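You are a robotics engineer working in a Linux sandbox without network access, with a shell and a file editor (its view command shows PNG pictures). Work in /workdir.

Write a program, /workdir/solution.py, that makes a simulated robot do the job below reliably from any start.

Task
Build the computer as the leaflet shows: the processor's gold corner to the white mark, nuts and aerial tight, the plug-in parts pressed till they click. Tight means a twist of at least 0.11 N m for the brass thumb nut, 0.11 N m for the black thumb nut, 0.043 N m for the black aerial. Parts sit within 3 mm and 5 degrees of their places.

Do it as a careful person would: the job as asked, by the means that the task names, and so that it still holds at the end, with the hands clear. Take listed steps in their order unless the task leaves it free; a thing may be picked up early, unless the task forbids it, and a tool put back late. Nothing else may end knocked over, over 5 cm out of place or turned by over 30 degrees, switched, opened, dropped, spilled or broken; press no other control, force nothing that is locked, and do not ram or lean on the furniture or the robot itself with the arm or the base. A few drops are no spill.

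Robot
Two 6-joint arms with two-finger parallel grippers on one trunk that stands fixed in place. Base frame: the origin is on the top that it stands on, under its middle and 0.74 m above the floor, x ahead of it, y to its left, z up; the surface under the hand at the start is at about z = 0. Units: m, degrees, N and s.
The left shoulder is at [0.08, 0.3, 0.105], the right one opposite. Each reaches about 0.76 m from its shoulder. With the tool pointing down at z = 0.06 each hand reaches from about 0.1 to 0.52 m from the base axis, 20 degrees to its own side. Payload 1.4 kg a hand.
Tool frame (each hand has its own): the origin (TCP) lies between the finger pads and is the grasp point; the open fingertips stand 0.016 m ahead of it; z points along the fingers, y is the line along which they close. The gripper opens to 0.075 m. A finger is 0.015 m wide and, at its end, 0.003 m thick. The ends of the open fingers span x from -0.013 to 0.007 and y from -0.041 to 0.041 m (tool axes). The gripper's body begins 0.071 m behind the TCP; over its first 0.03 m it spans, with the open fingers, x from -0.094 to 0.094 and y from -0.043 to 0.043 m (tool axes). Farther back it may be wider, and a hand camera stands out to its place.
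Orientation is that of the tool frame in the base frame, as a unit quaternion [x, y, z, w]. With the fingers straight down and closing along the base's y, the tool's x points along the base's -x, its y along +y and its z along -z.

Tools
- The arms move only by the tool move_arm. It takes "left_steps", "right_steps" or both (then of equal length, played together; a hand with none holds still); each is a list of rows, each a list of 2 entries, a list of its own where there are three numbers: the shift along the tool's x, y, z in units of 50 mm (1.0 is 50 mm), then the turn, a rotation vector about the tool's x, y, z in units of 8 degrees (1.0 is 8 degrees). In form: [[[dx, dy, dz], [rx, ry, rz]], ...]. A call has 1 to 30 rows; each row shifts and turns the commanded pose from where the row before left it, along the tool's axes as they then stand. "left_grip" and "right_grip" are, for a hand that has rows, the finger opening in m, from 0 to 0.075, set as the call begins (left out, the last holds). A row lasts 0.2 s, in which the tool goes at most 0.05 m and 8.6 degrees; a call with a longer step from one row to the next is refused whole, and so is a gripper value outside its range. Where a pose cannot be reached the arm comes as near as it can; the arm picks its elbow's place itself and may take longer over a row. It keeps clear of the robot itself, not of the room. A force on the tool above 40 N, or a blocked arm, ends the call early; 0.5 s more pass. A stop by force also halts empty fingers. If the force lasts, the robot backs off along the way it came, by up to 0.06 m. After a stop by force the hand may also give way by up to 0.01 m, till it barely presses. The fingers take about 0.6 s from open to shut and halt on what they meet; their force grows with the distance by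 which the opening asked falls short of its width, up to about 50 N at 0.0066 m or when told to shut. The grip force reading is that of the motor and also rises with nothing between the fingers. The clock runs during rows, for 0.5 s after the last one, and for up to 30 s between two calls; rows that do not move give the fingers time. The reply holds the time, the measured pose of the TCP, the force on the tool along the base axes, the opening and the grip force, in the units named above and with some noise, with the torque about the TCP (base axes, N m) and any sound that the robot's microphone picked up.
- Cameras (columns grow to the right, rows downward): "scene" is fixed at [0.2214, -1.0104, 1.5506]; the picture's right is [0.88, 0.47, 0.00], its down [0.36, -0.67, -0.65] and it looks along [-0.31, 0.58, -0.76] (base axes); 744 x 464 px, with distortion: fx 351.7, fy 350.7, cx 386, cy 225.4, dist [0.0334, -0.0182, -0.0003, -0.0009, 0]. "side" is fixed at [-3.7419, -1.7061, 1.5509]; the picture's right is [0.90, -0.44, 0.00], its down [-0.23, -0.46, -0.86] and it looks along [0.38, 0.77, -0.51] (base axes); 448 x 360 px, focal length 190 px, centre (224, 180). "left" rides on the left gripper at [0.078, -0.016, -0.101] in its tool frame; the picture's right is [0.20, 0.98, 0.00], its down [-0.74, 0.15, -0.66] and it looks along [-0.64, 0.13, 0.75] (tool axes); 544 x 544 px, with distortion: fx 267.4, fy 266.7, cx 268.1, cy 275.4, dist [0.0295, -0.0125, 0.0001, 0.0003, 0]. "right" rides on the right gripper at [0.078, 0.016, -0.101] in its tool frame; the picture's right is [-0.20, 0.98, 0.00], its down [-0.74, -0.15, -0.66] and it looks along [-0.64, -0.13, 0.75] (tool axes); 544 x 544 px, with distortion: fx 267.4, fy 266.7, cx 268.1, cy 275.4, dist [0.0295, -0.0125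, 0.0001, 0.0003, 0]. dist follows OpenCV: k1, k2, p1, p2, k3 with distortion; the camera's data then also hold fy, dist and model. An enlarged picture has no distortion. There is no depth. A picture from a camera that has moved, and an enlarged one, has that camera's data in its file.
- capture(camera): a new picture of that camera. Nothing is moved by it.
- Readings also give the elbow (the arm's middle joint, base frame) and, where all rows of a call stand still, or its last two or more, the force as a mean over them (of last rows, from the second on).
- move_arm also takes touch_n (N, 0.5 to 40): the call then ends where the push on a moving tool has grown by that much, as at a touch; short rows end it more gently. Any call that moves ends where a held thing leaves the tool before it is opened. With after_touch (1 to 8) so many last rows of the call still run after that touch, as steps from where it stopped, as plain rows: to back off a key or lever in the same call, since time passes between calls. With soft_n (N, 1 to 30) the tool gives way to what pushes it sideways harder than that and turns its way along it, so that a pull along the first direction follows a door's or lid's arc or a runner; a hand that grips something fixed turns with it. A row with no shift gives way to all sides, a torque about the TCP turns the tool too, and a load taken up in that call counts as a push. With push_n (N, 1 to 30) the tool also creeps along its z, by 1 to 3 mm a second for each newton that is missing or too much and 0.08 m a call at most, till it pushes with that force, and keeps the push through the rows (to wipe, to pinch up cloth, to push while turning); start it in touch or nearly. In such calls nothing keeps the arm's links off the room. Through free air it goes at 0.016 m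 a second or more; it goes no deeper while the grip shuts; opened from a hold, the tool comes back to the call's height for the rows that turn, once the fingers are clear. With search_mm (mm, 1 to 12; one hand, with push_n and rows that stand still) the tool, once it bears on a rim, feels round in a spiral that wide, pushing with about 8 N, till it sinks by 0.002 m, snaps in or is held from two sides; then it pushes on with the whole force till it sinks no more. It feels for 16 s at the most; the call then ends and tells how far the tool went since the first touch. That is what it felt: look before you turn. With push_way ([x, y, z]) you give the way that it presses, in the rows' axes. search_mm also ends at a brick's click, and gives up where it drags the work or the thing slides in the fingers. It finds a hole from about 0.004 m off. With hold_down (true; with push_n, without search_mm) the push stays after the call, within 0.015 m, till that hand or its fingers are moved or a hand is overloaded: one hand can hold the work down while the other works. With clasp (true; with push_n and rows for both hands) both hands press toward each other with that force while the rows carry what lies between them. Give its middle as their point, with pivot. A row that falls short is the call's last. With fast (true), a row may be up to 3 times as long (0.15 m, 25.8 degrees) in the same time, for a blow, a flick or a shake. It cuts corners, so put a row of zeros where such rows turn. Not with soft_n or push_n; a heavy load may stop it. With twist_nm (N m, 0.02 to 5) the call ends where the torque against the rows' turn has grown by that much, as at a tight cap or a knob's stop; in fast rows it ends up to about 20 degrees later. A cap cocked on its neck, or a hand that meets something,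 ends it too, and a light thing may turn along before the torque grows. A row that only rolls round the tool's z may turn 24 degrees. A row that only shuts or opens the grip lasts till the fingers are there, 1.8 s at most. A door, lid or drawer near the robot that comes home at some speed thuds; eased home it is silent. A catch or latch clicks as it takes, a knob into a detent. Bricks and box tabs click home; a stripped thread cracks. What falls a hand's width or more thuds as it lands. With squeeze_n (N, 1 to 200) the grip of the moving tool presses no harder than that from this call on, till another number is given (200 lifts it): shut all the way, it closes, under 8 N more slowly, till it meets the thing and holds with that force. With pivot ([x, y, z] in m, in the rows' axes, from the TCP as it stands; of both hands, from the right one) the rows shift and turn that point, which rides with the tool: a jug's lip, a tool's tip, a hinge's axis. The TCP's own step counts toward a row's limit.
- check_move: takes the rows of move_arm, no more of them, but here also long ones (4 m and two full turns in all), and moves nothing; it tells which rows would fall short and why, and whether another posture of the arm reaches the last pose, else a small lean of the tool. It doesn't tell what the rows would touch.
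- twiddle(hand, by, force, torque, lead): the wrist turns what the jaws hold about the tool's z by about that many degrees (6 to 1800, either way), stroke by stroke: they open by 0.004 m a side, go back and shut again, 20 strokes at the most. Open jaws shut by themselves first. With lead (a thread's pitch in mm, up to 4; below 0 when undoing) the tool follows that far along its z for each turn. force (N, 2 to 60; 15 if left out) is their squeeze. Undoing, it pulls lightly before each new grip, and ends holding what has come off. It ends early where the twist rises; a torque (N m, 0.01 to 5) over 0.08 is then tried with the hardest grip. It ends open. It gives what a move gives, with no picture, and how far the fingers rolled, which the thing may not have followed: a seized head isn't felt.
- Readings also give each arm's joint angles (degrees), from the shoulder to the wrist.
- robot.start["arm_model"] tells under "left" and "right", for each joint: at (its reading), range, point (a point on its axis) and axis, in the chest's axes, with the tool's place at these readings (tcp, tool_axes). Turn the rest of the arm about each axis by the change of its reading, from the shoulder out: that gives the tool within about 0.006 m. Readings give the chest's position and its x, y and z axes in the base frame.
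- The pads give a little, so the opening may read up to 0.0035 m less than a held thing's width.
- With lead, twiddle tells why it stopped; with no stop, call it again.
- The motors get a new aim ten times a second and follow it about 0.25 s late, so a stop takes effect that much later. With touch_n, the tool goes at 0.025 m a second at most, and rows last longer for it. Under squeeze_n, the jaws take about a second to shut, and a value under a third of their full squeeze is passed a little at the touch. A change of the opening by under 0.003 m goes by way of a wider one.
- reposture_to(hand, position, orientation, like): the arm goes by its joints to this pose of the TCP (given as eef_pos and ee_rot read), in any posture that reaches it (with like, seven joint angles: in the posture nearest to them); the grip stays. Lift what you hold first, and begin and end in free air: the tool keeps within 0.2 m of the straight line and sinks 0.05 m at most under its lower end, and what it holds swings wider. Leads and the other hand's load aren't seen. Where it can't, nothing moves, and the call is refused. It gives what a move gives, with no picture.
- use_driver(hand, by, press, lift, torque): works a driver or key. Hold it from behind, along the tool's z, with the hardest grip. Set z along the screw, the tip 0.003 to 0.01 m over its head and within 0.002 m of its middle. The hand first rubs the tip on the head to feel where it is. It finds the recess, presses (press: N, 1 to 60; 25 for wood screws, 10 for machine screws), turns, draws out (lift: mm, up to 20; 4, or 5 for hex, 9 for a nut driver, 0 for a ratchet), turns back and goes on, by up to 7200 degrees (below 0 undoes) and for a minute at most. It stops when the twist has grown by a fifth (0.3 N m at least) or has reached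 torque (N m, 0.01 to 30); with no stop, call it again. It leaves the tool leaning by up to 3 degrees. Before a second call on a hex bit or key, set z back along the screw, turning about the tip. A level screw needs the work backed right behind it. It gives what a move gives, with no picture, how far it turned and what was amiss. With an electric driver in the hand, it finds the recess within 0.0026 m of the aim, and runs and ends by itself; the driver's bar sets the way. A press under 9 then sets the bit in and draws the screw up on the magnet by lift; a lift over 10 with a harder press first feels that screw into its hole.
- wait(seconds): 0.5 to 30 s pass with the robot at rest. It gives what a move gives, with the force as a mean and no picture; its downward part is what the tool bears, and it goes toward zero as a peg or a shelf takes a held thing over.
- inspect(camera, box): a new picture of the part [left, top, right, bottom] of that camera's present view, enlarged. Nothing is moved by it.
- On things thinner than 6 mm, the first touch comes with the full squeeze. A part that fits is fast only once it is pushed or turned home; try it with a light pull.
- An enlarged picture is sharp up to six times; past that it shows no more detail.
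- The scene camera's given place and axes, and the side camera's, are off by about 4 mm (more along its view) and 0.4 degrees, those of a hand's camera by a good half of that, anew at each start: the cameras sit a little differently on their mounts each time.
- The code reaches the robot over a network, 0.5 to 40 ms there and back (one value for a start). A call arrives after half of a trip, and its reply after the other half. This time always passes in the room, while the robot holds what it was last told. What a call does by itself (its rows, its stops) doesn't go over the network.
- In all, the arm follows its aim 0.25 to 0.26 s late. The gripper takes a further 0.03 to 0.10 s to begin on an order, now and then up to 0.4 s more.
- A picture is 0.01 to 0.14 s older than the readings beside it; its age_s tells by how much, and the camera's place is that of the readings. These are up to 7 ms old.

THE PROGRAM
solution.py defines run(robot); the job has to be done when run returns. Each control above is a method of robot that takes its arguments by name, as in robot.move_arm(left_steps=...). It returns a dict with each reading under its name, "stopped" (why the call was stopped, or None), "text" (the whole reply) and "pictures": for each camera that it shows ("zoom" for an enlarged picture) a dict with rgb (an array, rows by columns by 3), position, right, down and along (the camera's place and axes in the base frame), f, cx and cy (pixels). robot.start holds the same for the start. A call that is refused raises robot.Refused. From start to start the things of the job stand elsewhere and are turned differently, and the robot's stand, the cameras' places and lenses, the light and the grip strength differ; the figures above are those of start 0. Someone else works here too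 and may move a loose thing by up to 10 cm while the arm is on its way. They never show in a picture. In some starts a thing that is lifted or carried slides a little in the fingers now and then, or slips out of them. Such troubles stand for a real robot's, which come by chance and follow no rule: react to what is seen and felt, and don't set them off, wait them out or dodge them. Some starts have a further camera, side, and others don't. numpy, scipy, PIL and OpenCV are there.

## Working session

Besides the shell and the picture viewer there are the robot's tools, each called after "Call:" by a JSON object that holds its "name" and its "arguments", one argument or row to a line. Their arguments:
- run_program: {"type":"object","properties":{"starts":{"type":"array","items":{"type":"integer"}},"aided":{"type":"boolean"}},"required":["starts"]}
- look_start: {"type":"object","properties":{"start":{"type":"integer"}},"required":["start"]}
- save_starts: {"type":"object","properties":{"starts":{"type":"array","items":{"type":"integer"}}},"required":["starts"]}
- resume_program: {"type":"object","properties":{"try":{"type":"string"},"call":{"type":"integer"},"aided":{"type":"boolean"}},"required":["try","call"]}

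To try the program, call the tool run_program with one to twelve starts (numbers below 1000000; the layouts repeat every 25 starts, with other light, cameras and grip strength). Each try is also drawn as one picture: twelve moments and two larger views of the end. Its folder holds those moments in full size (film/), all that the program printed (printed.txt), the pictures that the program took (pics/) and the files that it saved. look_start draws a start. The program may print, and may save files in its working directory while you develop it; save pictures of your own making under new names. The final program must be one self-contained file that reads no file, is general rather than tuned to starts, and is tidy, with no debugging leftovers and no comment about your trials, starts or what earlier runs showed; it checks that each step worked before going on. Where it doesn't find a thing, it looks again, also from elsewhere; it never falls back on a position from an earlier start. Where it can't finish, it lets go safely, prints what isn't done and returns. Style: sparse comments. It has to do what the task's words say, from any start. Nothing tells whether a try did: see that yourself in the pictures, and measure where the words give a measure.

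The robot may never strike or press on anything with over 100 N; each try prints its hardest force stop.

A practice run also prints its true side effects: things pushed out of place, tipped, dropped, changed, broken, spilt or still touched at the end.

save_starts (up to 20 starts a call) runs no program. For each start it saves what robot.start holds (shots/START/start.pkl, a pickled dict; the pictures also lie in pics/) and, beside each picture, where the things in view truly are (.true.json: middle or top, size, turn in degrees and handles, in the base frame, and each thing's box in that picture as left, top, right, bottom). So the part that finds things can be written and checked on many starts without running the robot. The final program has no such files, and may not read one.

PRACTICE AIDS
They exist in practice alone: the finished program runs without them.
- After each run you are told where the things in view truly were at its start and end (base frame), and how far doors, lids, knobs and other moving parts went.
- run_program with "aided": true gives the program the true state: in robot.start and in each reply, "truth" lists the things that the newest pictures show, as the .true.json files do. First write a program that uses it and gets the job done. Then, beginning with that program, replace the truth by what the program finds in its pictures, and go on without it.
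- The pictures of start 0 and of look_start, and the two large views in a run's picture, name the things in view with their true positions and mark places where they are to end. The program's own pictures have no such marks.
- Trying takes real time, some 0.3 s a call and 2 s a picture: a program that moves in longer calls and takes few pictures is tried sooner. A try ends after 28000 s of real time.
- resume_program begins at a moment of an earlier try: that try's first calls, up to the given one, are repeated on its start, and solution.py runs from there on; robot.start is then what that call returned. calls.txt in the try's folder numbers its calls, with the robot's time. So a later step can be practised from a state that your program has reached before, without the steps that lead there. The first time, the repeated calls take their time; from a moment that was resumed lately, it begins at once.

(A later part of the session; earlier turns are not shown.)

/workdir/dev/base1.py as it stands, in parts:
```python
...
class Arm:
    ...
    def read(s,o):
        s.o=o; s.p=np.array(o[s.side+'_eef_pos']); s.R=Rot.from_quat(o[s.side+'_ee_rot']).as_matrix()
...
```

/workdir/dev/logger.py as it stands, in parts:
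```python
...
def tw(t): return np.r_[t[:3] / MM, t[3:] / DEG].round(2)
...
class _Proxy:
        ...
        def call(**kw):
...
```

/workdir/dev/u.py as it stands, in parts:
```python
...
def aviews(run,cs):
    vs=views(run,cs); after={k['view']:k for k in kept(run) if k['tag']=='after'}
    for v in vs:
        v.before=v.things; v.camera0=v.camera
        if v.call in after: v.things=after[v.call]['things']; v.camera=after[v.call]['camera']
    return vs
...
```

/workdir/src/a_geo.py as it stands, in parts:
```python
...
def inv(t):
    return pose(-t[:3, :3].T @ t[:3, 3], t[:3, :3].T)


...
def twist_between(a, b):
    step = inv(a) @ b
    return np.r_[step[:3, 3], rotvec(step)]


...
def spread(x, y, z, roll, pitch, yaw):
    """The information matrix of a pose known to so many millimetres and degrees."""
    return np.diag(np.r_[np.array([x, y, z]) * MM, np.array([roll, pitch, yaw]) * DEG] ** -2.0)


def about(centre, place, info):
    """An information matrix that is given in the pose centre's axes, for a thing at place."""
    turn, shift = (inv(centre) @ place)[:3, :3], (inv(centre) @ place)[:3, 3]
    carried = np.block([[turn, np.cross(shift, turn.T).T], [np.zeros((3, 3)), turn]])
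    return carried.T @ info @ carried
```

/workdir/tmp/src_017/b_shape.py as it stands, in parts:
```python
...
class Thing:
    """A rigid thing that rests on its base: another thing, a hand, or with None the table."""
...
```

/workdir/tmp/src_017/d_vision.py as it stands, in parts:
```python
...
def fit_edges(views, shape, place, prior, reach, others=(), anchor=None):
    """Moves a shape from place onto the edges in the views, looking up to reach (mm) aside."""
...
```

```bash
cd /workdir && cat src/i_screw.py src/j_job.py; cat dev/build.py dev/logger.py dev/lg dev/u.py dev/t_survey.py
```

```text
# ---------------------------------------------------------------- screwing

PITCH = 0.7
LIGHT_SQUEEZE = 14


class Screwing(Work):
    """Turning round parts onto upright studs, stroke by stroke."""

    def arc(self, arm, part, handling, grip, seat):
        """The longest run of yaws through which the hand can turn the part on its seat, clockwise."""
        points, things, runs = hand_points(handling.opening * MM), arm.surroundings(part), [[]]
        for yaw in arm.bearing(seat[:3, 3]) - yaw_of(seat) + np.arange(110, -111, -10):
            tool = seat @ at(z=2, yaw=yaw) @ grip
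            joints = arm.solve(raised(tool, 6))
            if joints is not None and arm.chain.margin(joints) > 3 and clearance(apply(tool, points), things) > 3:
                runs[-1].append(yaw)
            else:
                runs.append([])
        return max(runs, key=len)

    def swing(self, arm, level, grip, yaw, opening=None, **options):
        """Sets the fingers, then turns the hand about the stud to a yaw; returns how far clockwise that was."""
        ahead = arm.bearing(level[:3, 3]) - yaw_of(level)
        start = ahead + wrap(yaw_of(inv(level) @ arm.place @ inv(grip)) - ahead)
        stations = [arm.command]
        for between in np.linspace(start, yaw, int(abs(start - yaw) / 18) + 2)[1:]:
            joints = arm.solve(level @ at(yaw=between) @ grip, stations[-1])
            if joints is None:
                raise Trouble(f"the {arm.side} arm cannot turn that far")
            stations.append(joints + arm.trim)
        arm.send(stations, rest=1, grip=opening, fast=True, **options)
        return start - yaw

    def tighten(self, arm, handling, level, grip, yaws):
        """Tries the part with the hardest grip, in small steps while it resists; tells whether it is tight."""
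        def effort():
            by_lag = 0.87 * STIFFNESS[5] * (arm.command - arm.joints)[5]
            return (by_lag - arm.torque @ arm.place[:3, 2]) / 2 / -grip[2, 2]

        idle, twists = [], []
        for yaw in yaws[0] - np.array([3, 5]):
            self.swing(arm, level, grip, yaw)
            idle.append(effort())
        for yaw in np.arange(yaws[0] - 9, yaws[-1], -4):
            self.swing(arm, level, grip, yaw, opening=0, squeeze_n=200)
            twists.append(effort() - np.mean(idle))
            if len(twists) > 2 and (min(twists[-2:]) > handling.twist or np.mean(twists[-3:]) < 0.06):
                break
            if "crack" in arm.heard: break
        note("tighten", np.array(idle), np.array(twists), arm.opening / MM)
        if arm.opening / MM < handling.width / 2:
            raise Trouble("there is nothing on the stud")
        return min(twists[-2:]) > handling.twist

    def run_down(self, arm, part, handling, seat, grip, yaws):
        """Turns a part that has been set on its stud, with a grip that slips before the thread is strained."""
        height, turned, tried = np.clip((inv(seat) @ part.place)[2, 3] / MM, 1, 5), 0, 360
        shut_trim = open_trim = arm.trim
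        while turned < 12 * 360:
            level = raised(seat, max(height - PITCH * turned / 360, 1.5))
            arm.trim = shut_trim
            turned += self.swing(arm, raised(level, -2 * (turned < 360)), grip, yaws[-1], opening=0, squeeze_n=LIGHT_SQUEEZE)
            miss = arm.steer(level @ at(yaw=yaws[-1]) @ grip, PINCH, free=False)
            note("  stroke", turned, -miss, arm.opening / MM, arm.force, arm.torque @ arm.place[:3, 2])
            shut_trim, arm.trim = arm.trim, open_trim
            self.swing(arm, level, grip, yaws[0], opening=handling.opening, squeeze_n=200)
            miss = arm.steer(level @ at(yaw=yaws[0]) @ grip, PINCH)
            note("  back", -miss)
            if np.abs(miss).max() > 2:
                arm.arrive(level @ at(yaw=yaws[0]) @ grip, PINCH, 2)
            open_trim = arm.trim
            if turned < 400 or turned > tried + 300: arm.look(apply(part.place, part.shape.points)); truth(self, part, round(turned))
            if turned > tried + 300:
                tried = turned
                if self.tighten(arm, handling, level, grip, yaws):
                    return
        raise Trouble(f"the {part.name} does not get tight")

    def screw(self, arm, part, handling, base, seats):
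        """Sets a part on its stud, unless it is there already, and tightens it."""
        seat = base.place @ seats[0]
        arcs = {lean: self.arc(arm, part, handling, hand_pose(*handling.point, 0, lean), seat) for lean in handling.leans}
        note("arcs", [(round(a[0]), round(a[-1])) if a else None for a in arcs.values()])
        lean = max(arcs, key=lambda lean: len(arcs[lean]) + 30 * np.cos(lean * DEG))
        grip, yaws = hand_pose(*handling.point, 0, lean), arcs[lean]
        if len(yaws) < 4:
            raise Trouble(f"there is no room to turn the {part.name}")
        goal = seat @ at(yaw=yaws[len(yaws) // 3])
        if part.base is base:
            arm.travel(raised(goal @ grip, 45), grip=handling.opening)
            self.align(arm, [arm.look()], base)
            arm.settle(goal @ grip, PINCH, [height for height in (25, 20, 12, 6, 3) if arm.solve(raised(goal @ grip, height)) is not None])
        else:
            self.pick(arm, part, dataclasses.replace(handling, leans=(lean,)))
            self.grasp = part.local = part.local @ at(yaw=yaw_of(inv(part.local)))
            for tool, point in self.offers(arm, part, handling, base, goal):
                arm.settle(tool, point, np.r_[np.arange(arm.above(tool, point) - 3, 0, -3), 0], free=False)
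                if arm.press(tool, point, 2.5) < handling.rise - 5:
                    break
            part.put(part.place, base)
            arm.look(apply(part.place, part.shape.points)); truth(self, part)
        self.run_down(arm, part, handling, seat, grip, yaws)
        part.put(seat, base)
        self.withdraw(arm, handling.opening)
        if not self.sits(arm, part, seat):
            note("DOUBT")
            print(f"The {part.name} is tight, but may not be all the way down.")


# ---------------------------------------------------------------- the job

ALL_ROUND = tuple(range(0, 360, 15))
BOARD = Handling(23.7, (72, 8, 14), (-90,), (0,), rise=14)
NUT = Handling(21, (0, 0, 14.5), ALL_ROUND, (8, 14, 20, 26, 32), rise=12.7, room=9, twist=0.25)
PROCESSOR = Handling(38, (0, 0, 7.7), (0, 180), (0, 4), rise=2.5, depth=1.2, tolerance=0.8)
SINK = Handling(56, (0, 0, 23), (0, 180), (-8, 0, 8, 16), rise=17, room=14)
SUPPLY = Handling(54.5, (0, 0, 34), (0, 180), (-8, 0, 8, 16), rise=9.5, room=14)
FAN = Handling(55.7, (0, 0, 10.5), (0, 90, 180, 270), (0, 8), rise=7.5, clicks=True)
MEMORY = Handling(6.2, (0, 0, 29), (0,), (8, 16, 24), rise=6, depth=1.5, lift=26, clicks=True)
DISK = Handling(70, (0, 0, 70), (0,), (20, 27, 34), rise=22.3, lift=24, clicks=True)
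CARD = Handling(9.7, (-4.05, 0, 50), (90,), (10, 16, 22, 28), rise=9.15, depth=2, lift=18, clicks=True)
STICK = Handling(17, (0, 0, 42), (0,), (30, 36, 42), rise=9.3, depth=1.3, lift=16, clicks=True)
AERIAL = Handling(9.4, (0, 0, 72), ALL_ROUND, (26, 32, 38, 44), rise=11, lift=16, twist=0.14)


class Job(Screwing):
    def steps(self):
        """The leaflet's steps: a name, the arm, the part, its handling, what it goes onto and its seats there."""
        left, right, frame, board = self.left, self.right, self.frame, self.board

        def handiest(nuts):
            return max((nut for nut in nuts if nut.base is None), key=lambda nut: 0 if nut.place is None else right.radius(nut.place[:3, 3]))

        return {
            "main board": lambda: (left, board, BOARD, frame, [at(0, 55, 11.6)]),
            "brass nut A": lambda: (right, handiest(self.brass), NUT, board, [at(-77, 77)]),
            "brass nut B": lambda: (right, handiest(self.brass), NUT, board, [at(77, -77)]),
            "processor": lambda: (left, self.processor, PROCESSOR, board, [at(0, 28, 5.3)]),
            "heat sink": lambda: (left, self.sink, SINK, board, [at(0, 28, 9.3, yaw) for yaw in (0, 180)]),
            "far black nut": lambda: (right, handiest(self.black), NUT, board, [at(43, 28, 41.3)]),
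            "near black nut": lambda: (right, handiest(self.black), NUT, board, [at(-43, 28, 41.3)]),
            "power supply": lambda: (right, self.supply, SUPPLY, frame, [at(42, -98, 1)]),
            "fan": lambda: (left, self.fan, FAN, board, [at(0, 28, 41.3, yaw) for yaw in (0, 90, 180, 270)]),
            "first memory stick": lambda: (right, self.memory[0], MEMORY, board, [at(3.2, -30)]),
            "second memory stick": lambda: (right, self.memory[1], MEMORY, board, [at(3.2, -55)]),
            "first disk": lambda: (right, self.disks[0], DISK, frame, [at(-42, -98, 1)]),
            "second disk": lambda: (right, self.disks[1], DISK, frame, [at(-80, -98, 1)]),
            "network card": lambda: (right, self.card, CARD, board, [at(-76, 8)]),
            "boot stick": lambda: (right, self.stick, STICK, board, [at(72, 30, 23.5)]),
            "aerial": lambda: (right, self.aerial, AERIAL, board, [at(72, -2, 28)]),
        }

    def perform(self, arm, part, handling, base, seats):
        for last in (False, False, True):
            try:
                return (self.screw if handling.twist else self.mount)(arm, part, handling, base, seats)
            except Trouble as trouble:
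                note("RETRY", str(trouble))
                self.let_go(arm, part, handling)
                if last:
                    raise
                print(f"Trying again, as {trouble}.")

    def park(self):
        for arm in (self.left, self.right):
            with contextlib.suppress(Trouble):
                arm.park()


def run(robot):
    job = Job(robot)
    steps = job.steps()
    undone = list(steps)
    try:
        job.survey()
        for name, step in steps.items():
            job.perform(*step())
            undone.remove(name)
    except (Trouble, robot.Refused) as trouble:
        print(f"Stopped, as {trouble}. Not done: {', '.join(undone)}.")
    else:
        print("The computer is built.")
    job.park()
"""build.py [--from RUN:stepname] [--x file] step step ..."""
import sys,glob,pickle,base64,copy
a=sys.argv[1:]; state=None; extra=''
def stream(path):
    out=[]
    with open(path,'rb') as f:
        while True:
            try: out.append(pickle.load(f))
            except EOFError: return out
while a and a[0].startswith('--'):
    if a[0]=='--x': extra=open(a[1]).read()
    else:
        run,name=a[1].split(':'); d=sorted(glob.glob(f'/workdir/runs/{run}'))[-1]
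        state=[k for k in stream(d+'/keep.pkl') if k['tag']=='state' and k['name'].startswith(name)][0]['state']
        st=stream(d+'/calls.pkl')[0][3]
        if st['t']>0:
            line=[l for l in open(d+'/solution.py') if l.startswith('_STATE =')][0]; st=pickle.loads(base64.b64decode(line.split("'")[1]))['start']
        state['start']=st; print('resume',d.split('/')[-1],'call',state['call'])
    a=a[2:]
s=''.join(open(f).read() for f in sorted(glob.glob('/workdir/src/[a-y]_*.py')))+open('/workdir/dev/logger.py').read()+extra
if a and '=' in a[0]:
    a={(tuple(pickle.load(open(f'/workdir/shots/{n}/start.pkl','rb'))['pictures']['scene']['position'])[0] if n else None):x.split('=')[1].split(',') for x in a for n in x.split('=')[0].split(',')}
    a={(round(float(k),4) if k else k):v for k,v in a.items()}
s+=f"\n_ONLY = {a!r}\n_STATE = "+(f"_pickle.loads(_b64.b64decode({base64.b64encode(pickle.dumps(state)).decode()!r}))" if state else 'None')+'\n'
open('/workdir/solution.py','w').write(s); compile(s,'s','exec')


import pickle as _pickle, time as _time, traceback as _tb, base64 as _b64
_LOGF = [None]; _CALL = [0]; _LAST = [None]; _TIME = [0]
def note(*a):
    if _LOGF[0] is None: _LOGF[0] = open('log.txt', 'a')
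    print(f'[{_CALL[0]}]', *['(' + ' '.join(f'{y:g}' for y in np.round(x, 2) + 0.0) + ')' if isinstance(x, np.ndarray) else round(float(x), 2) if isinstance(x, (float, np.floating)) else x for x in a], file=_LOGF[0], flush=True)
def keep(tag, **k):
    with open('keep.pkl', 'ab') as f: _pickle.dump(dict(tag=tag, call=_CALL[0], **k), f)
def tw(t): return np.r_[t[:3] / MM, t[3:] / DEG].round(2)
def tp(t): return tw(np.r_[t[:3, 3], rotvec(t)])
def _things(arm): return [(t.name, t.place, t.base is arm) for t in arm.things]
def _flush():
    if _LAST[0]:
        call, v = _LAST[0]; keep('after', view=call, camera=v.camera, things=_things(v.arm)); _LAST[0] = None
class _Proxy:
    def __init__(s, robot):
        s._r = robot; s.start = robot.start; s.Refused = robot.Refused; s._f = open('calls.pkl', 'wb'); s._put('start', {}, robot.start)
    def _put(s, name, kw, o):
        o = dict(o); s.last = o
        if 'pictures' in o: o['pictures'] = {k: {a: b for a, b in v.items() if a != 'rgb'} for k, v in o['pictures'].items()}
        _pickle.dump((_CALL[0], name, kw, o), s._f); s._f.flush()
    def __getattr__(s, name):
        def call(**kw):
            _flush(); _CALL[0] += 1
            try: o = getattr(s._r, name)(**kw)
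            except s.Refused as e:
                note('REFUSED', name, str(e)); s._put(name, kw, {'refused': str(e)}); raise
            s._put(name, kw, o); _TIME[0] = o.get('t', _TIME[0])
            extra = [l for l in o['text'].split('\n') if l and not l.startswith(('t:', 'left_', 'right_', 'chest', 'left joints', 'right joints'))]
            if name not in ('capture', 'inspect', 'check_move') and (extra or o.get('stopped')): note('>>', name, o.get('t'), o.get('stopped'), ' | '.join(extra))
            return o
        return call
_look = Arm.look
def _look2(self, *a, **k):
    v = _look(self, *a, **k)
    keep('view', side=self.side, camera=v.camera, mount=self.mount, opening=self.opening, joints=self.joints, shift=self.shift, things=_things(self))
    _LAST[0] = _CALL[0], v
    return v
Arm.look = _look2
def truth(job, part, tag=''):
    c = [t for t in job.left.robot.last.get('truth') or [] if all(w in t['name'] for w in part.name.split())]
    if c:
        t = min(c, key=lambda t: np.linalg.norm(t['centre'][:2] - part.place[:2, 3]))
        note('TRUE', tag, np.array(t['centre']) / MM, 'yaw', t['yaw'], 'tilt', t.get('tilt'), np.array(t['foot_top_z']) / MM, {k: v for k, v in t.items() if k not in ('name', 'centre', 'yaw', 'tilt', 'foot_top_z', 'box', 'size')} or '')
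_steps = Job.steps
def _steps2(job):
    out = _steps(job)
    only = _ONLY.get(round(float(job.left.robot.start['pictures']['scene']['position'][0]), 4), _ONLY.get(None)) if isinstance(_ONLY, dict) else _ONLY
    for n in only or []:
        if n.startswith('x_'): globals()[n](job)
    only = [n for n in only or [] if not n.startswith('x_')]
    if only: out = {m: out[m] for n in only for m in out if n.replace('_', ' ') in m}
    def wrapped(name, step):
        def go():
            note('=====', name, _TIME[0]); return step()
        return go
    return {k: wrapped(k, v) for k, v in out.items()}
Job.steps = _steps2
_run = run
def run(robot):
    t0 = _time.process_time(); p = _Proxy(robot)
< truncated lines 274-279 >
...s/$1/log.txt | grep -v '  settle' | awk '{k=$1 $2; if (($2=="held"||$2=="base") && seen[k]++) next; print}' | cut -c1-${W:-220}
import pickle,cv2,numpy as np,glob
def load(run):
    L=pickle.load(open(glob.glob(f'/workdir/runs/{run}*/log.pkl')[0],'rb'))
    for e in L:
        if 'png' in e: e['cam']['rgb']=cv2.imdecode(e['png'],1)[...,::-1].copy()
    return L
def show(ims,out='a',cols=3,labels=None,scale=1,gamma=1):
    h=max(i.shape[0] for i in ims);w=max(i.shape[1] for i in ims);cols=min(cols,len(ims))
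    W=np.zeros((h*((len(ims)+cols-1)//cols),w*cols,3),np.uint8)
    for k,i in enumerate(ims):
        i=np.ascontiguousarray(i).copy()
        if i.ndim==2: i=np.dstack([i]*3).copy()
        if gamma!=1: i=(255*(i/255.)**gamma).astype(np.uint8)
        if labels is not None: cv2.putText(i,str(labels[k]),(3,14),0,0.5,(255,255,0),1)
        W[h*(k//cols):h*(k//cols)+i.shape[0],w*(k%cols):w*(k%cols)+i.shape[1]]=i
    if scale!=1: W=cv2.resize(W,None,fx=scale,fy=scale,interpolation=cv2.INTER_AREA if scale<1 else cv2.INTER_CUBIC)
    cv2.imwrite(f'/workdir/tmp/{out}.png',W[...,::-1])
for _f in sorted(glob.glob('/workdir/src/[a-y]_*.py')): exec(compile(open(_f).read(),_f,'exec'))
np.set_printoptions(suppress=True,linewidth=200,precision=3)
def camT(c): return pose(c['position'],Rotation.from_matrix(np.array([c['right'],c['down'],c['along']]).T).as_matrix())
def V(e): return View(e['cam'],camT(e['cam']))
def draw(v,items,k=1,gamma=.8,crop=None):
    im=cv2.resize((255*(v.rgb/255.)**gamma).astype(np.uint8),None,fx=k,fy=k,interpolation=cv2.INTER_CUBIC)
    for n,(s,p) in enumerate(items):
        pts,_=v.outline(s,p,[Thing('',it[0],local=it[1]) for m,it in enumerate(items) if m!=n])
        for x,y in (v.project(apply(p,pts))+.5)*k-.5:
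            cv2.circle(im,(int(x*16),int(y*16)),10,[(255,0,0),(255,0,255),(0,255,0),(255,255,0),(0,255,255)][n%5],-1,cv2.LINE_AA,4)
    return im
def rectify(v,place,z,x0,x1,y0,y1,k=6,grid=10,axes='xy',gamma=.7):
    a,b=np.meshgrid(np.arange(x0,x1,1/k),np.arange(y1,y0,-1/k))
    P={'xy':np.dstack([a,b,z+0*a]),'xz':np.dstack([a,z+0*a,b]),'yz':np.dstack([z+0*a,a,b])}[axes]
    px=v.project(apply(place,P*MM)).astype(np.float32)
    im=cv2.remap((255*(v.rgb/255.)**gamma).astype(np.uint8),px,None,cv2.INTER_CUBIC); o=im.copy()
    for x in range(int(np.ceil(x0/grid)*grid),int(x1),grid): cv2.line(o,(int((x-x0)*k),0),(int((x-x0)*k),9999),(255,255,0),1)
    for y in range(int(np.ceil(y0/grid)*grid),int(y1),grid): cv2.line(o,(0,int((y1-y)*k)),(9999,int((y1-y)*k)),(255,255,0),1)
    im=cv2.addWeighted(im,.7,o,.3,0)
    for x in range(int(np.ceil(x0/grid)*grid),int(x1),grid): cv2.putText(im,str(x),(int((x-x0)*k)+1,im.shape[0]-3),0,.4,(255,0,0),1)
    for y in range(int(np.ceil(y0/grid)*grid),int(y1),grid): cv2.putText(im,str(y),(1,int((y1-y)*k)-2),0,.4,(255,0,0),1)
    return im
def truth(e,name,n=0):
    t=[t for t in e['truth'] if t['name']==name][n]
    return at(t['centre'][0]*1000,t['centre'][1]*1000,t['foot_top_z'][0]*1000,t['yaw']+90)
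def tw(t): return np.r_[t[:3]/MM,t[3:]/DEG].round(2)
def tri(obs):
    A=np.zeros((3,3));b=np.zeros(3);rs=[]
    for v,place,px in obs:
        c=inv(place)@v.camera; r=unit(c[:3,:3]@np.r_[(np.array(px)-v.centre)/v.focal,1]); M=np.eye(3)-np.outer(r,r);A+=M;b+=M@c[:3,3];rs.append((M,c[:3,3]))
    p=np.linalg.solve(A,b); return (p/MM).round(1),np.round([np.linalg.norm(M@(p-c))/MM for M,c in rs],1)
def visible(v,shape,place,others=()):
    eye=(inv(place)@v.camera)[:3,3]; points=shape.edges(eye)
    keep=np.flatnonzero(v.shows(v.project(apply(place,points))))
    keep=keep[~shape.hides(eye,points[keep],-0.04*MM)]
    for other,op in others:
        into=inv(op)@place; keep=keep[~other.hides(apply(into,eye),apply(into,points[keep]),0.4*MM)]
    return keep,eye
def bundle(make,par,groups,fixed=(),reaches=(2,1.2,.8,.5,.3,0,0),sig=2.0,arg=False,quiet=False):
    """groups: dicts with views, place, anchor, prior, others(optional, relative to place)"""
    names=[k for k in par if k not in fixed]; p0=dict(par); n=len(names)
    for reach in reaches:
        cache={}
        def shapes(v):
            key=getattr(v,'arg',None) if arg else None
            if key not in cache:
                mk=(lambda p:make(p,key)) if arg else make
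                cache[key]=(mk(par),[mk({**par,k:par[k]+1e-5}) for k in names])
            return cache[key]
        data=[]
        for g in groups:
            parts=[]
            for v in g['views']:
                S,D=shapes(v)
                keep,eye=visible(v,S,g['place'],g.get('others',()))
                if len(keep)<3: continue
                pts=S.edges(eye)[keep]; px,nr=v.normals(g['place'],pts,S.tangents[keep])
                depth=np.median(apply(inv(v.camera)@g['place'],pts)[:,2]); span=float(np.clip(reach*MM*v.focal[0]/depth,2.5,60))
                J=v.jacobian(g['place'],pts,nr)
                G=np.array([((d.edges(eye)[keep]-pts)/1e-5*J[:,:3]).sum(1) for d in D]).T
                parts.append((*v.steps(px,nr,int(span)+2),J,G,np.full(len(pts),span/2)))
            data.append([np.concatenate(x) for x in zip(*parts)])
        dp=np.zeros(n); tws=[np.zeros(6) for g in groups]
        for shrink in .85**np.arange(8):
            H=np.eye(n)/sig**2; b=np.array([p0[k]-par[k] for k in names])/sig**2; st=[]
            for g,(off,w,J,G,wd),t in zip(groups,data,tws):
                aim,tr=match(off,w,J@t+G@dp,np.maximum(wd*shrink,.8)); g['share']=np.mean(tr>.4); g['rms']=np.sqrt(np.sum(tr*(aim-J@t-G@dp)**2)/tr.sum()); tr=tr/1.5**2
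                A=(J.T*tr)@J+g['prior']; g['info']=A; a=J.T@(tr*aim)+g['prior']@twist_between(g['place'],g['anchor']); B=(J.T*tr)@G
                Ai=np.linalg.inv(A); H+=(G.T*tr)@G-B.T@Ai@B; b+=G.T@(tr*aim)-B.T@Ai@a; st.append((Ai,a,B))
            dp=np.linalg.solve(H,b); tws=[Ai@(a-B@dp) for Ai,a,B in st]
        for k,d in zip(names,dp): par[k]+=d
        for g,t in zip(groups,tws): g['place']=nudged(g['place'],t)
    sd=np.sqrt(np.diag(np.linalg.inv(H)))
    if not quiet:
        print(', '.join(f'{k}={par[k]:.2f}'+(f'(±{s:.1f})' if s>.15 else '') for k,s in zip(names,sd)))
        print('share',np.round([g['share'] for g in groups],2)[:30],'rms',np.round(np.mean([g['rms'] for g in groups]),2))
    return par
NOM={s:pose([.0782,-k*.0162,-.1003],Rotation.from_matrix(np.array([[k*.2028,.9792,0],[-.7385,k*.1527,-.6566],[-.643,k*.1336,.7542]]).T).as_matrix()) for s,k in (('left',1),('right',-1))}
def loadv(run):
    L=load(run); M=dict(NOM)
    for side in M:
        es=[e for e in L if e['tag']=='finger' and e['side']==side]
        if es: M[side]=inv(fit_edges([View(es[3]['cam'],np.eye(4))],finger_shape(es[3]['opening']),inv(NOM[side]),spread(2,2,2,.25,.25,.25),7).place)
    for e in L:
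        e['v']=V(e); e['mount']=M[e['side']]; e['v'].mask_hand(M[e['side']],e['opening'])
    return L
def find(L,name,n=0):
    out={}
    for e in L:
        for t in e['truth']:
            if t['name']==name: out[tuple(t['centre'])]=at(t['centre'][0]*1000,t['centre'][1]*1000,t['foot_top_z'][0]*1000,t['yaw']+90)
    return list(out.values())[n] if n is not None else list(out.values())
def pairs(L,tag):
    es=[e for e in L if e['tag']==tag]
    return [(a,b) for a,b in zip(es[::2],es[1::2])]
def stream(path):
    out=[]
    with open(path,'rb') as f:
        while True:
            try: out.append(pickle.load(f))
            except EOFError: return out
def rundir(run): return sorted(glob.glob(f'/workdir/runs/{run}'))[-1]
def calls(run): return stream(rundir(run)+'/calls.pkl')
def kept(run): return stream(rundir(run)+'/keep.pkl')
def loadc(run):
    L=loadv(run); obs=[o for o in pickle.load(open('/workdir/tmp/obs.pkl','rb')) if o['run']==run]
    s=pickle.load(open(f"/workdir/shots/{run.split('start')[1]}/start.pkl",'rb'))
    for side in NOM:
        cal=Calibration(Chain(s['arm_model'][side],np.array([0,0,.105])))
        for o in obs:
            if o['side']==side: cal.add(o['tag'],o['P']@at(z=3*(o['tag']=='frame')),spread(1,1,1,.1,.1,.3),cal.chain.inverse(o['tool']),o['mount']@o['rel'],o['info'])
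        for e in L:
            if e['side']==side: e['tool']=cal.tool(cal.chain.inverse(pose(e['p'],e['R']))); e['v'].camera=e['tool']@e['mount']; e['cal']=cal
    return L
def groups_for(tag,name,S,runs=(1,4,20),n=0,off=np.eye(4),prior=(2,2,1.5,.25,.25,2)):
    G=[]
    for r in runs:
        L=loadc(f'008_start{r}')
        for a,b in pairs(L,tag):
            P=min(find(L,name,None),key=lambda P:np.linalg.norm(b['v'].project(P[:3,3])-272))@off
            f=fit_edges([b['v']],S,P,spread(*prior),4)
            G.append(dict(views=[b['v']],place=f.place,anchor=P,prior=spread(*prior)))
    return G
class FakeRobot:
    def __init__(s,n=1): s.start=pickle.load(open(f'/workdir/shots/{n}/start.pkl','rb'))
def layout(n):
    import json
    out={}
    for t in {(t['name'],tuple(t['centre'])):t for f in glob.glob(f'/workdir/shots/{n}/pics/000_*.true.json') for t in json.load(open(f))['things'] if 'centre' in t and 'foot_top_z' in t}.values():
        out.setdefault(t['name'],[]).append(at(t['centre'][0]*1000,t['centre'][1]*1000,t['foot_top_z'][0]*1000,t['yaw']+90))
    return out
def picmap(run):
    fs=sorted((int(p.split('/')[-1].split('_')[0]),p) for p in glob.glob(rundir(run)+'/pics/*.png'))
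    ks=[c[0] for c in calls(run) if c[1] in ('capture','inspect') and 'pictures' in c[3]]
    return dict(zip(ks[::-1],[p for n,p in fs][::-1]))
def views(run, only=None):
    d=rundir(run); C={c[0]:c for c in calls(run)}; out=[]
    pics=picmap(run)
    ks=[k for k in kept(run) if k['tag']=='view']; off=0
    for k in ks:
        if only is not None and k['call'] not in only: continue
        o=C[k['call']][3]; p=dict(list(o['pictures'].values())[0]); p['rgb']=cv2.imread(pics[k['call']+off])[...,::-1]
        v=View(p,k['camera']); v.mask_hand(k['mount'],k['opening']); v.__dict__.update({a:b for a,b in k.items() if a!='camera'}); v.truth=o.get('truth'); out.append(v)
    return out
def tp(t): return tw(np.r_[t[:3, 3], rotvec(t)])
class Replay:
    class Refused(Exception): pass
    def __init__(s,run):
        s.C=calls(run); s.k=0; s.pics=picmap(run); s.start=s.fill(0); s.truth={}
        for c in s.C:
            for t in c[3].get('truth') or []: s.truth.setdefault(t['name'],{})[tuple(np.round(t['centre'][:2],2))]=at(t['centre'][0]*1000,t['centre'][1]*1000,t['foot_top_z'][0]*1000,t['yaw']+90)
    def fill(s,k):
        o=s.C[k][3]
        for n,p in o.get('pictures',{}).items():
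            f=s.pics.get(k); p['rgb']=cv2.imread(f)[...,::-1] if f else np.zeros((544,544,3),np.uint8)
        return o
    def __getattr__(s,name):
        def call(**kw):
            if name in('capture','inspect'):
                s.k+=1
                while s.C[s.k][1] not in ('capture','inspect'): s.k+=1
            else:
                while s.k+1<len(s.C) and s.C[s.k+1][1] not in ('capture','inspect'): s.k+=1
                if s.C[s.k][1] in ('capture','inspect'): raise EOFError
            return s.fill(s.k)
        return call
def note(*a): print(*[np.round(x, 2).tolist() if isinstance(x, (np.ndarray, float)) else x for x in a])

SHAPES={t.name:t.shape for t in Scene(FakeRobot()).things}
def overlay(v,names=None,k=1):
    its=[(SHAPES[n],p) for n,p,h in v.things if p is not None and n!='robot' and (names is None or n in names)]
    return draw(v,its,k)[::-1,::-1]
def peek(run,cs=None,last=6,names=None,raw=False,out='a',cols=3,scale=1,gamma=.8):
    ks=[k['call'] for k in kept(run) if k['tag']=='view']; vs=views(run,cs or ks[-last:])
    after={k['view']:k for k in kept(run) if k['tag']=='after'}
    for v in vs:
        if v.call in after: v.things=after[v.call]['things']; v.camera=after[v.call]['camera']
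    show([(255*(v.rgb[::-1,::-1]/255.)**gamma).astype(np.uint8) if raw else overlay(v,names) for v in vs],labels=[v.call for v in vs],out=out,cols=cols,scale=scale)
def track(run,side):
    C=calls(run); s=C[0][3]; ch=Chain(s['arm_model'][side],np.array(s['chest position']))
    rd=lambda o:pose(o[side+'_eef_pos'],Rotation.from_quat(o[side+'_ee_rot']).as_matrix())
    T=rd(s); out=[]
    for n,name,kw,o in C[1:]:
        if side+'_steps' in kw:
            for a,b in kw[side+'_steps']: T=T@pose(np.array(a)*.05,rot(np.array(b)*8*DEG))
            q0=np.array(o[side+'_joint angles'])[MOVING_JOINTS]*DEG
            out.append((n,ch.inverse(T,q0)/DEG,ch.inverse(rd(o),q0)/DEG,q0/DEG,o))
    return ch,out
def staged(n,cls=None):
    job=(cls or Job)(FakeRobot(n)); L=layout(n)
    def P(name,k=0,z=None):
        p=L[name][k].copy()
        if z is not None: p[2,3]=z*MM
        return p
    for t,name in ((job.frame,'computer frame'),(job.board,'main board'),(job.processor,'processor'),(job.sink,'heat sink'),(job.fan,'cooling fan'),(job.supply,'power supply')):
        if name in L: t.put(P(name,0,t.height))
    for ts,name in ((job.brass,'brass thumb nut'),(job.black,'black thumb nut')):
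        for k,t in enumerate(ts):
            if k<len(L.get(name,[])): t.put(P(name,k))
    job.frame.put(at(350,0,6.5))
    m=max(L['memory stick'],key=lambda p:p[1,3]); job.stand.put(m@at(0,-66,-8))
    return job
def aviews(run,cs):
    vs=views(run,cs); after={k['view']:k for k in kept(run) if k['tag']=='after'}
    for v in vs:
        v.before=v.things; v.camera0=v.camera
        if v.call in after: v.things=after[v.call]['things']; v.camera=after[v.call]['camera']
    return vs
def placeof(v,name,k=None):
    c=[(h,p) for n,p,h in v.things if n==name and p is not None]
    return max(c,key=lambda c:c[0])[1] if k is None else c[k][1]
def crop(v,point,half=45,size=400,items=(),gamma=.7):
    import copy
    c=v.project(point); k=size/(2*half); w=copy.copy(v)
    M=np.array([[k,0,-k*(c[0]-half)],[0,k,-k*(c[1]-half)]])
    w.rgb=cv2.warpAffine(v.rgb,M,(size,size),flags=cv2.INTER_CUBIC); w.clear=cv2.warpAffine(v.clear,M,(size,size),flags=0)
    w.focal=v.focal*k; w.centre=v.centre*k+M[:,2]
    return draw(w,list(items),1,gamma)[::-1,::-1]
from u import *
import sys,time
for run in sys.argv[1:]:
    r=Replay(run); sc=Scene(r); out=[]; S=sc.search; F=[]; ft=sc.fit
    def fit(*a): F.append(ft(*a)); return F[-1]
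    sc.fit=fit
    def search(views,thing,*a,**k):
        F.clear(); f=S(views,thing,*a,**k)
        if thing.name=='frame': out.append('F' if f and f.share>.75 else '.'); return f
        T=[P for n,d in r.truth.items() if all(w in n for w in thing.name.split()) for P in d.values()]
        out.append(f' {thing.name[:5]} '+(f'{min(np.linalg.norm((f.place-P)[:2,3]) for P in T)/MM:.0f}/{f.merit:.2f}/{max([0]+[g.merit for g in F if g.view and g.view.detail(thing.shape,g.place,[o for o in sc.things if o.place is not None and o is not thing and o.base is not thing])>.35 and colour_share(g.view,thing.shape,g.place)>.45 and min(np.linalg.norm((g.place-P)[:2,3]) for P in T)>.012]):.2f}' if f else 'MISSING')); return f
    sc.search=search; t=time.time(); sc.survey(); print(run,''.join(out),round(time.time()-t))
```

```bash
cd /workdir && tail -12 dev/logger.py; cat dev/lg; python - <<E
import re
s=open('dev/u.py').read()
if "if name=='check_move': return" not in s:
    s=s.replace("        def call(**kw):\n            if name in('capture','inspect'):","        def call(**kw):\n            if name=='check_move': return {'text':''}\n            if name in('capture','inspect'):")
    open('dev/u.py','w').write(s)
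E
cd dev && timeout 500 python t_survey.py 017_start6 017_start2 2>&1 | grep -v '^found' | tail
```

```text
    def wrapped(name, step):
        def go():
            note('=====', name, _TIME[0]); return step()
        return go
    return {k: wrapped(k, v) for k, v in out.items()}
Job.steps = _steps2
_run = run
def run(robot):
    t0 = _time.process_time(); p = _Proxy(robot)
    try: _run(p)
    except Exception: note(_tb.format_exc()); print(_tb.format_exc()[-200:])
    note('===== end', _TIME[0]); _flush()
#!/bin/bash
# lg RUN [from-pattern] : log without settle lines
sed -n "/===== ${2:-}/,\$p" /workdir/runs/$1/log.txt | grep -v '  settle' | awk '{k=$1 $2; if (($2=="held"||$2=="base") && seen[k]++) next; print}' | cut -c1-${W:-220}
017_start6 FF main  1/0.70/0.28 parts 2/0.77/0.35 power 4/0.75/0.00 heat  0/0.67/0.08 fan 1/0.69/0.40 proce 3/0.80/0.53 brass 4/0.98/0.46 brass 3/0.86/0.46 black 1/0.83/0.63 black 3/0.81/0.63 36
017_start2 FF main  3/0.74/0.33 parts 1/0.69/0.35 power 3/0.76/0.00 heat  3/0.65/0.32 fan 1/0.77/0.45 proce 4/0.71/0.00 brass 1/0.83/0.40 brass 1/0.82/0.40 black 2/0.80/0.59 black 3/0.75/0.59 33
```

```bash
cd /workdir && ./py <<E
v=aviews('017_start6',[210])[0]
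v.camera=v.camera0
B=[p for n,p,h in v.before if n=='main board'][0]
others=[Thing(n,SHAPES[n],local=p) for n,p,h in v.before if p is not None and n not in('main board','support')]
tool=v.camera@inv(v.mount)
for doubt,reach in (((3, 3, 2, 0.3, 0.3, 1), 7), ((8, 8, 2, 0.3, 0.3, 1), 18)):
    f=fit_edges([v],SHAPES['main board'],B,about(tool,B,spread(*doubt)),reach,others,v.shift@B)
    print(f.merit,tw(twist_between(B,f.place)))
E
```

```text
0.4546163849154747 [-2.34  1.06 -0.33 -0.2  -0.31 -0.9 ]
0.6724711907810499 [-7.51  1.16 -0.41 -0.26 -0.29 -0.89]
```

```bash
cd /workdir && cat > dev/x_opts.py <<E

def x_hard(job): job.forces = (4, 4, 7, 10, 13, 16, 19)
def x_twist(job): NUT.twist = 0.6
E
python dev/build.py --x dev/x_opts.py 0=board,brass,x_twist 2=board,processor,sink,black,fan,x_twist 6=board,processor,sink,black,fan,supply,x_hard 7=supply,disk,board,processor,sink,fan,x_hard 3=board,memory,card,boot,aerial 11=board,brass,supply,aerial =board,processor,sink,supply,fan && tail -c 900 solution.py
```

```text
ef go():
            note('=====', name, _TIME[0]); return step()
        return go
    return {k: wrapped(k, v) for k, v in out.items()}
Job.steps = _steps2
_run = run
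def run(robot):
    t0 = _time.process_time(); p = _Proxy(robot)
    try: _run(p)
    except Exception: note(_tb.format_exc()); print(_tb.format_exc()[-200:])
    note('===== end', _TIME[0]); _flush()

def x_hard(job): job.forces = (4, 4, 7, 10, 13, 16, 19)
def x_twist(job): NUT.twist = 0.6

_ONLY = {0.2214: ['board', 'brass', 'x_twist'], -2.13: ['board', 'processor', 'sink', 'black', 'fan', 'x_twist'], -1.025: ['board', 'processor', 'sink', 'black', 'fan', 'supply', 'x_hard'], -0.2294: ['supply', 'disk', 'board', 'processor', 'sink', 'fan', 'x_hard'], -4.06: ['board', 'memory', 'card', 'boot', 'aerial'], -4.6813: ['board', 'brass', 'supply', 'aerial'], None: ['board', 'processor', 'sink', 'supply', 'fan']}
_STATE = None
```

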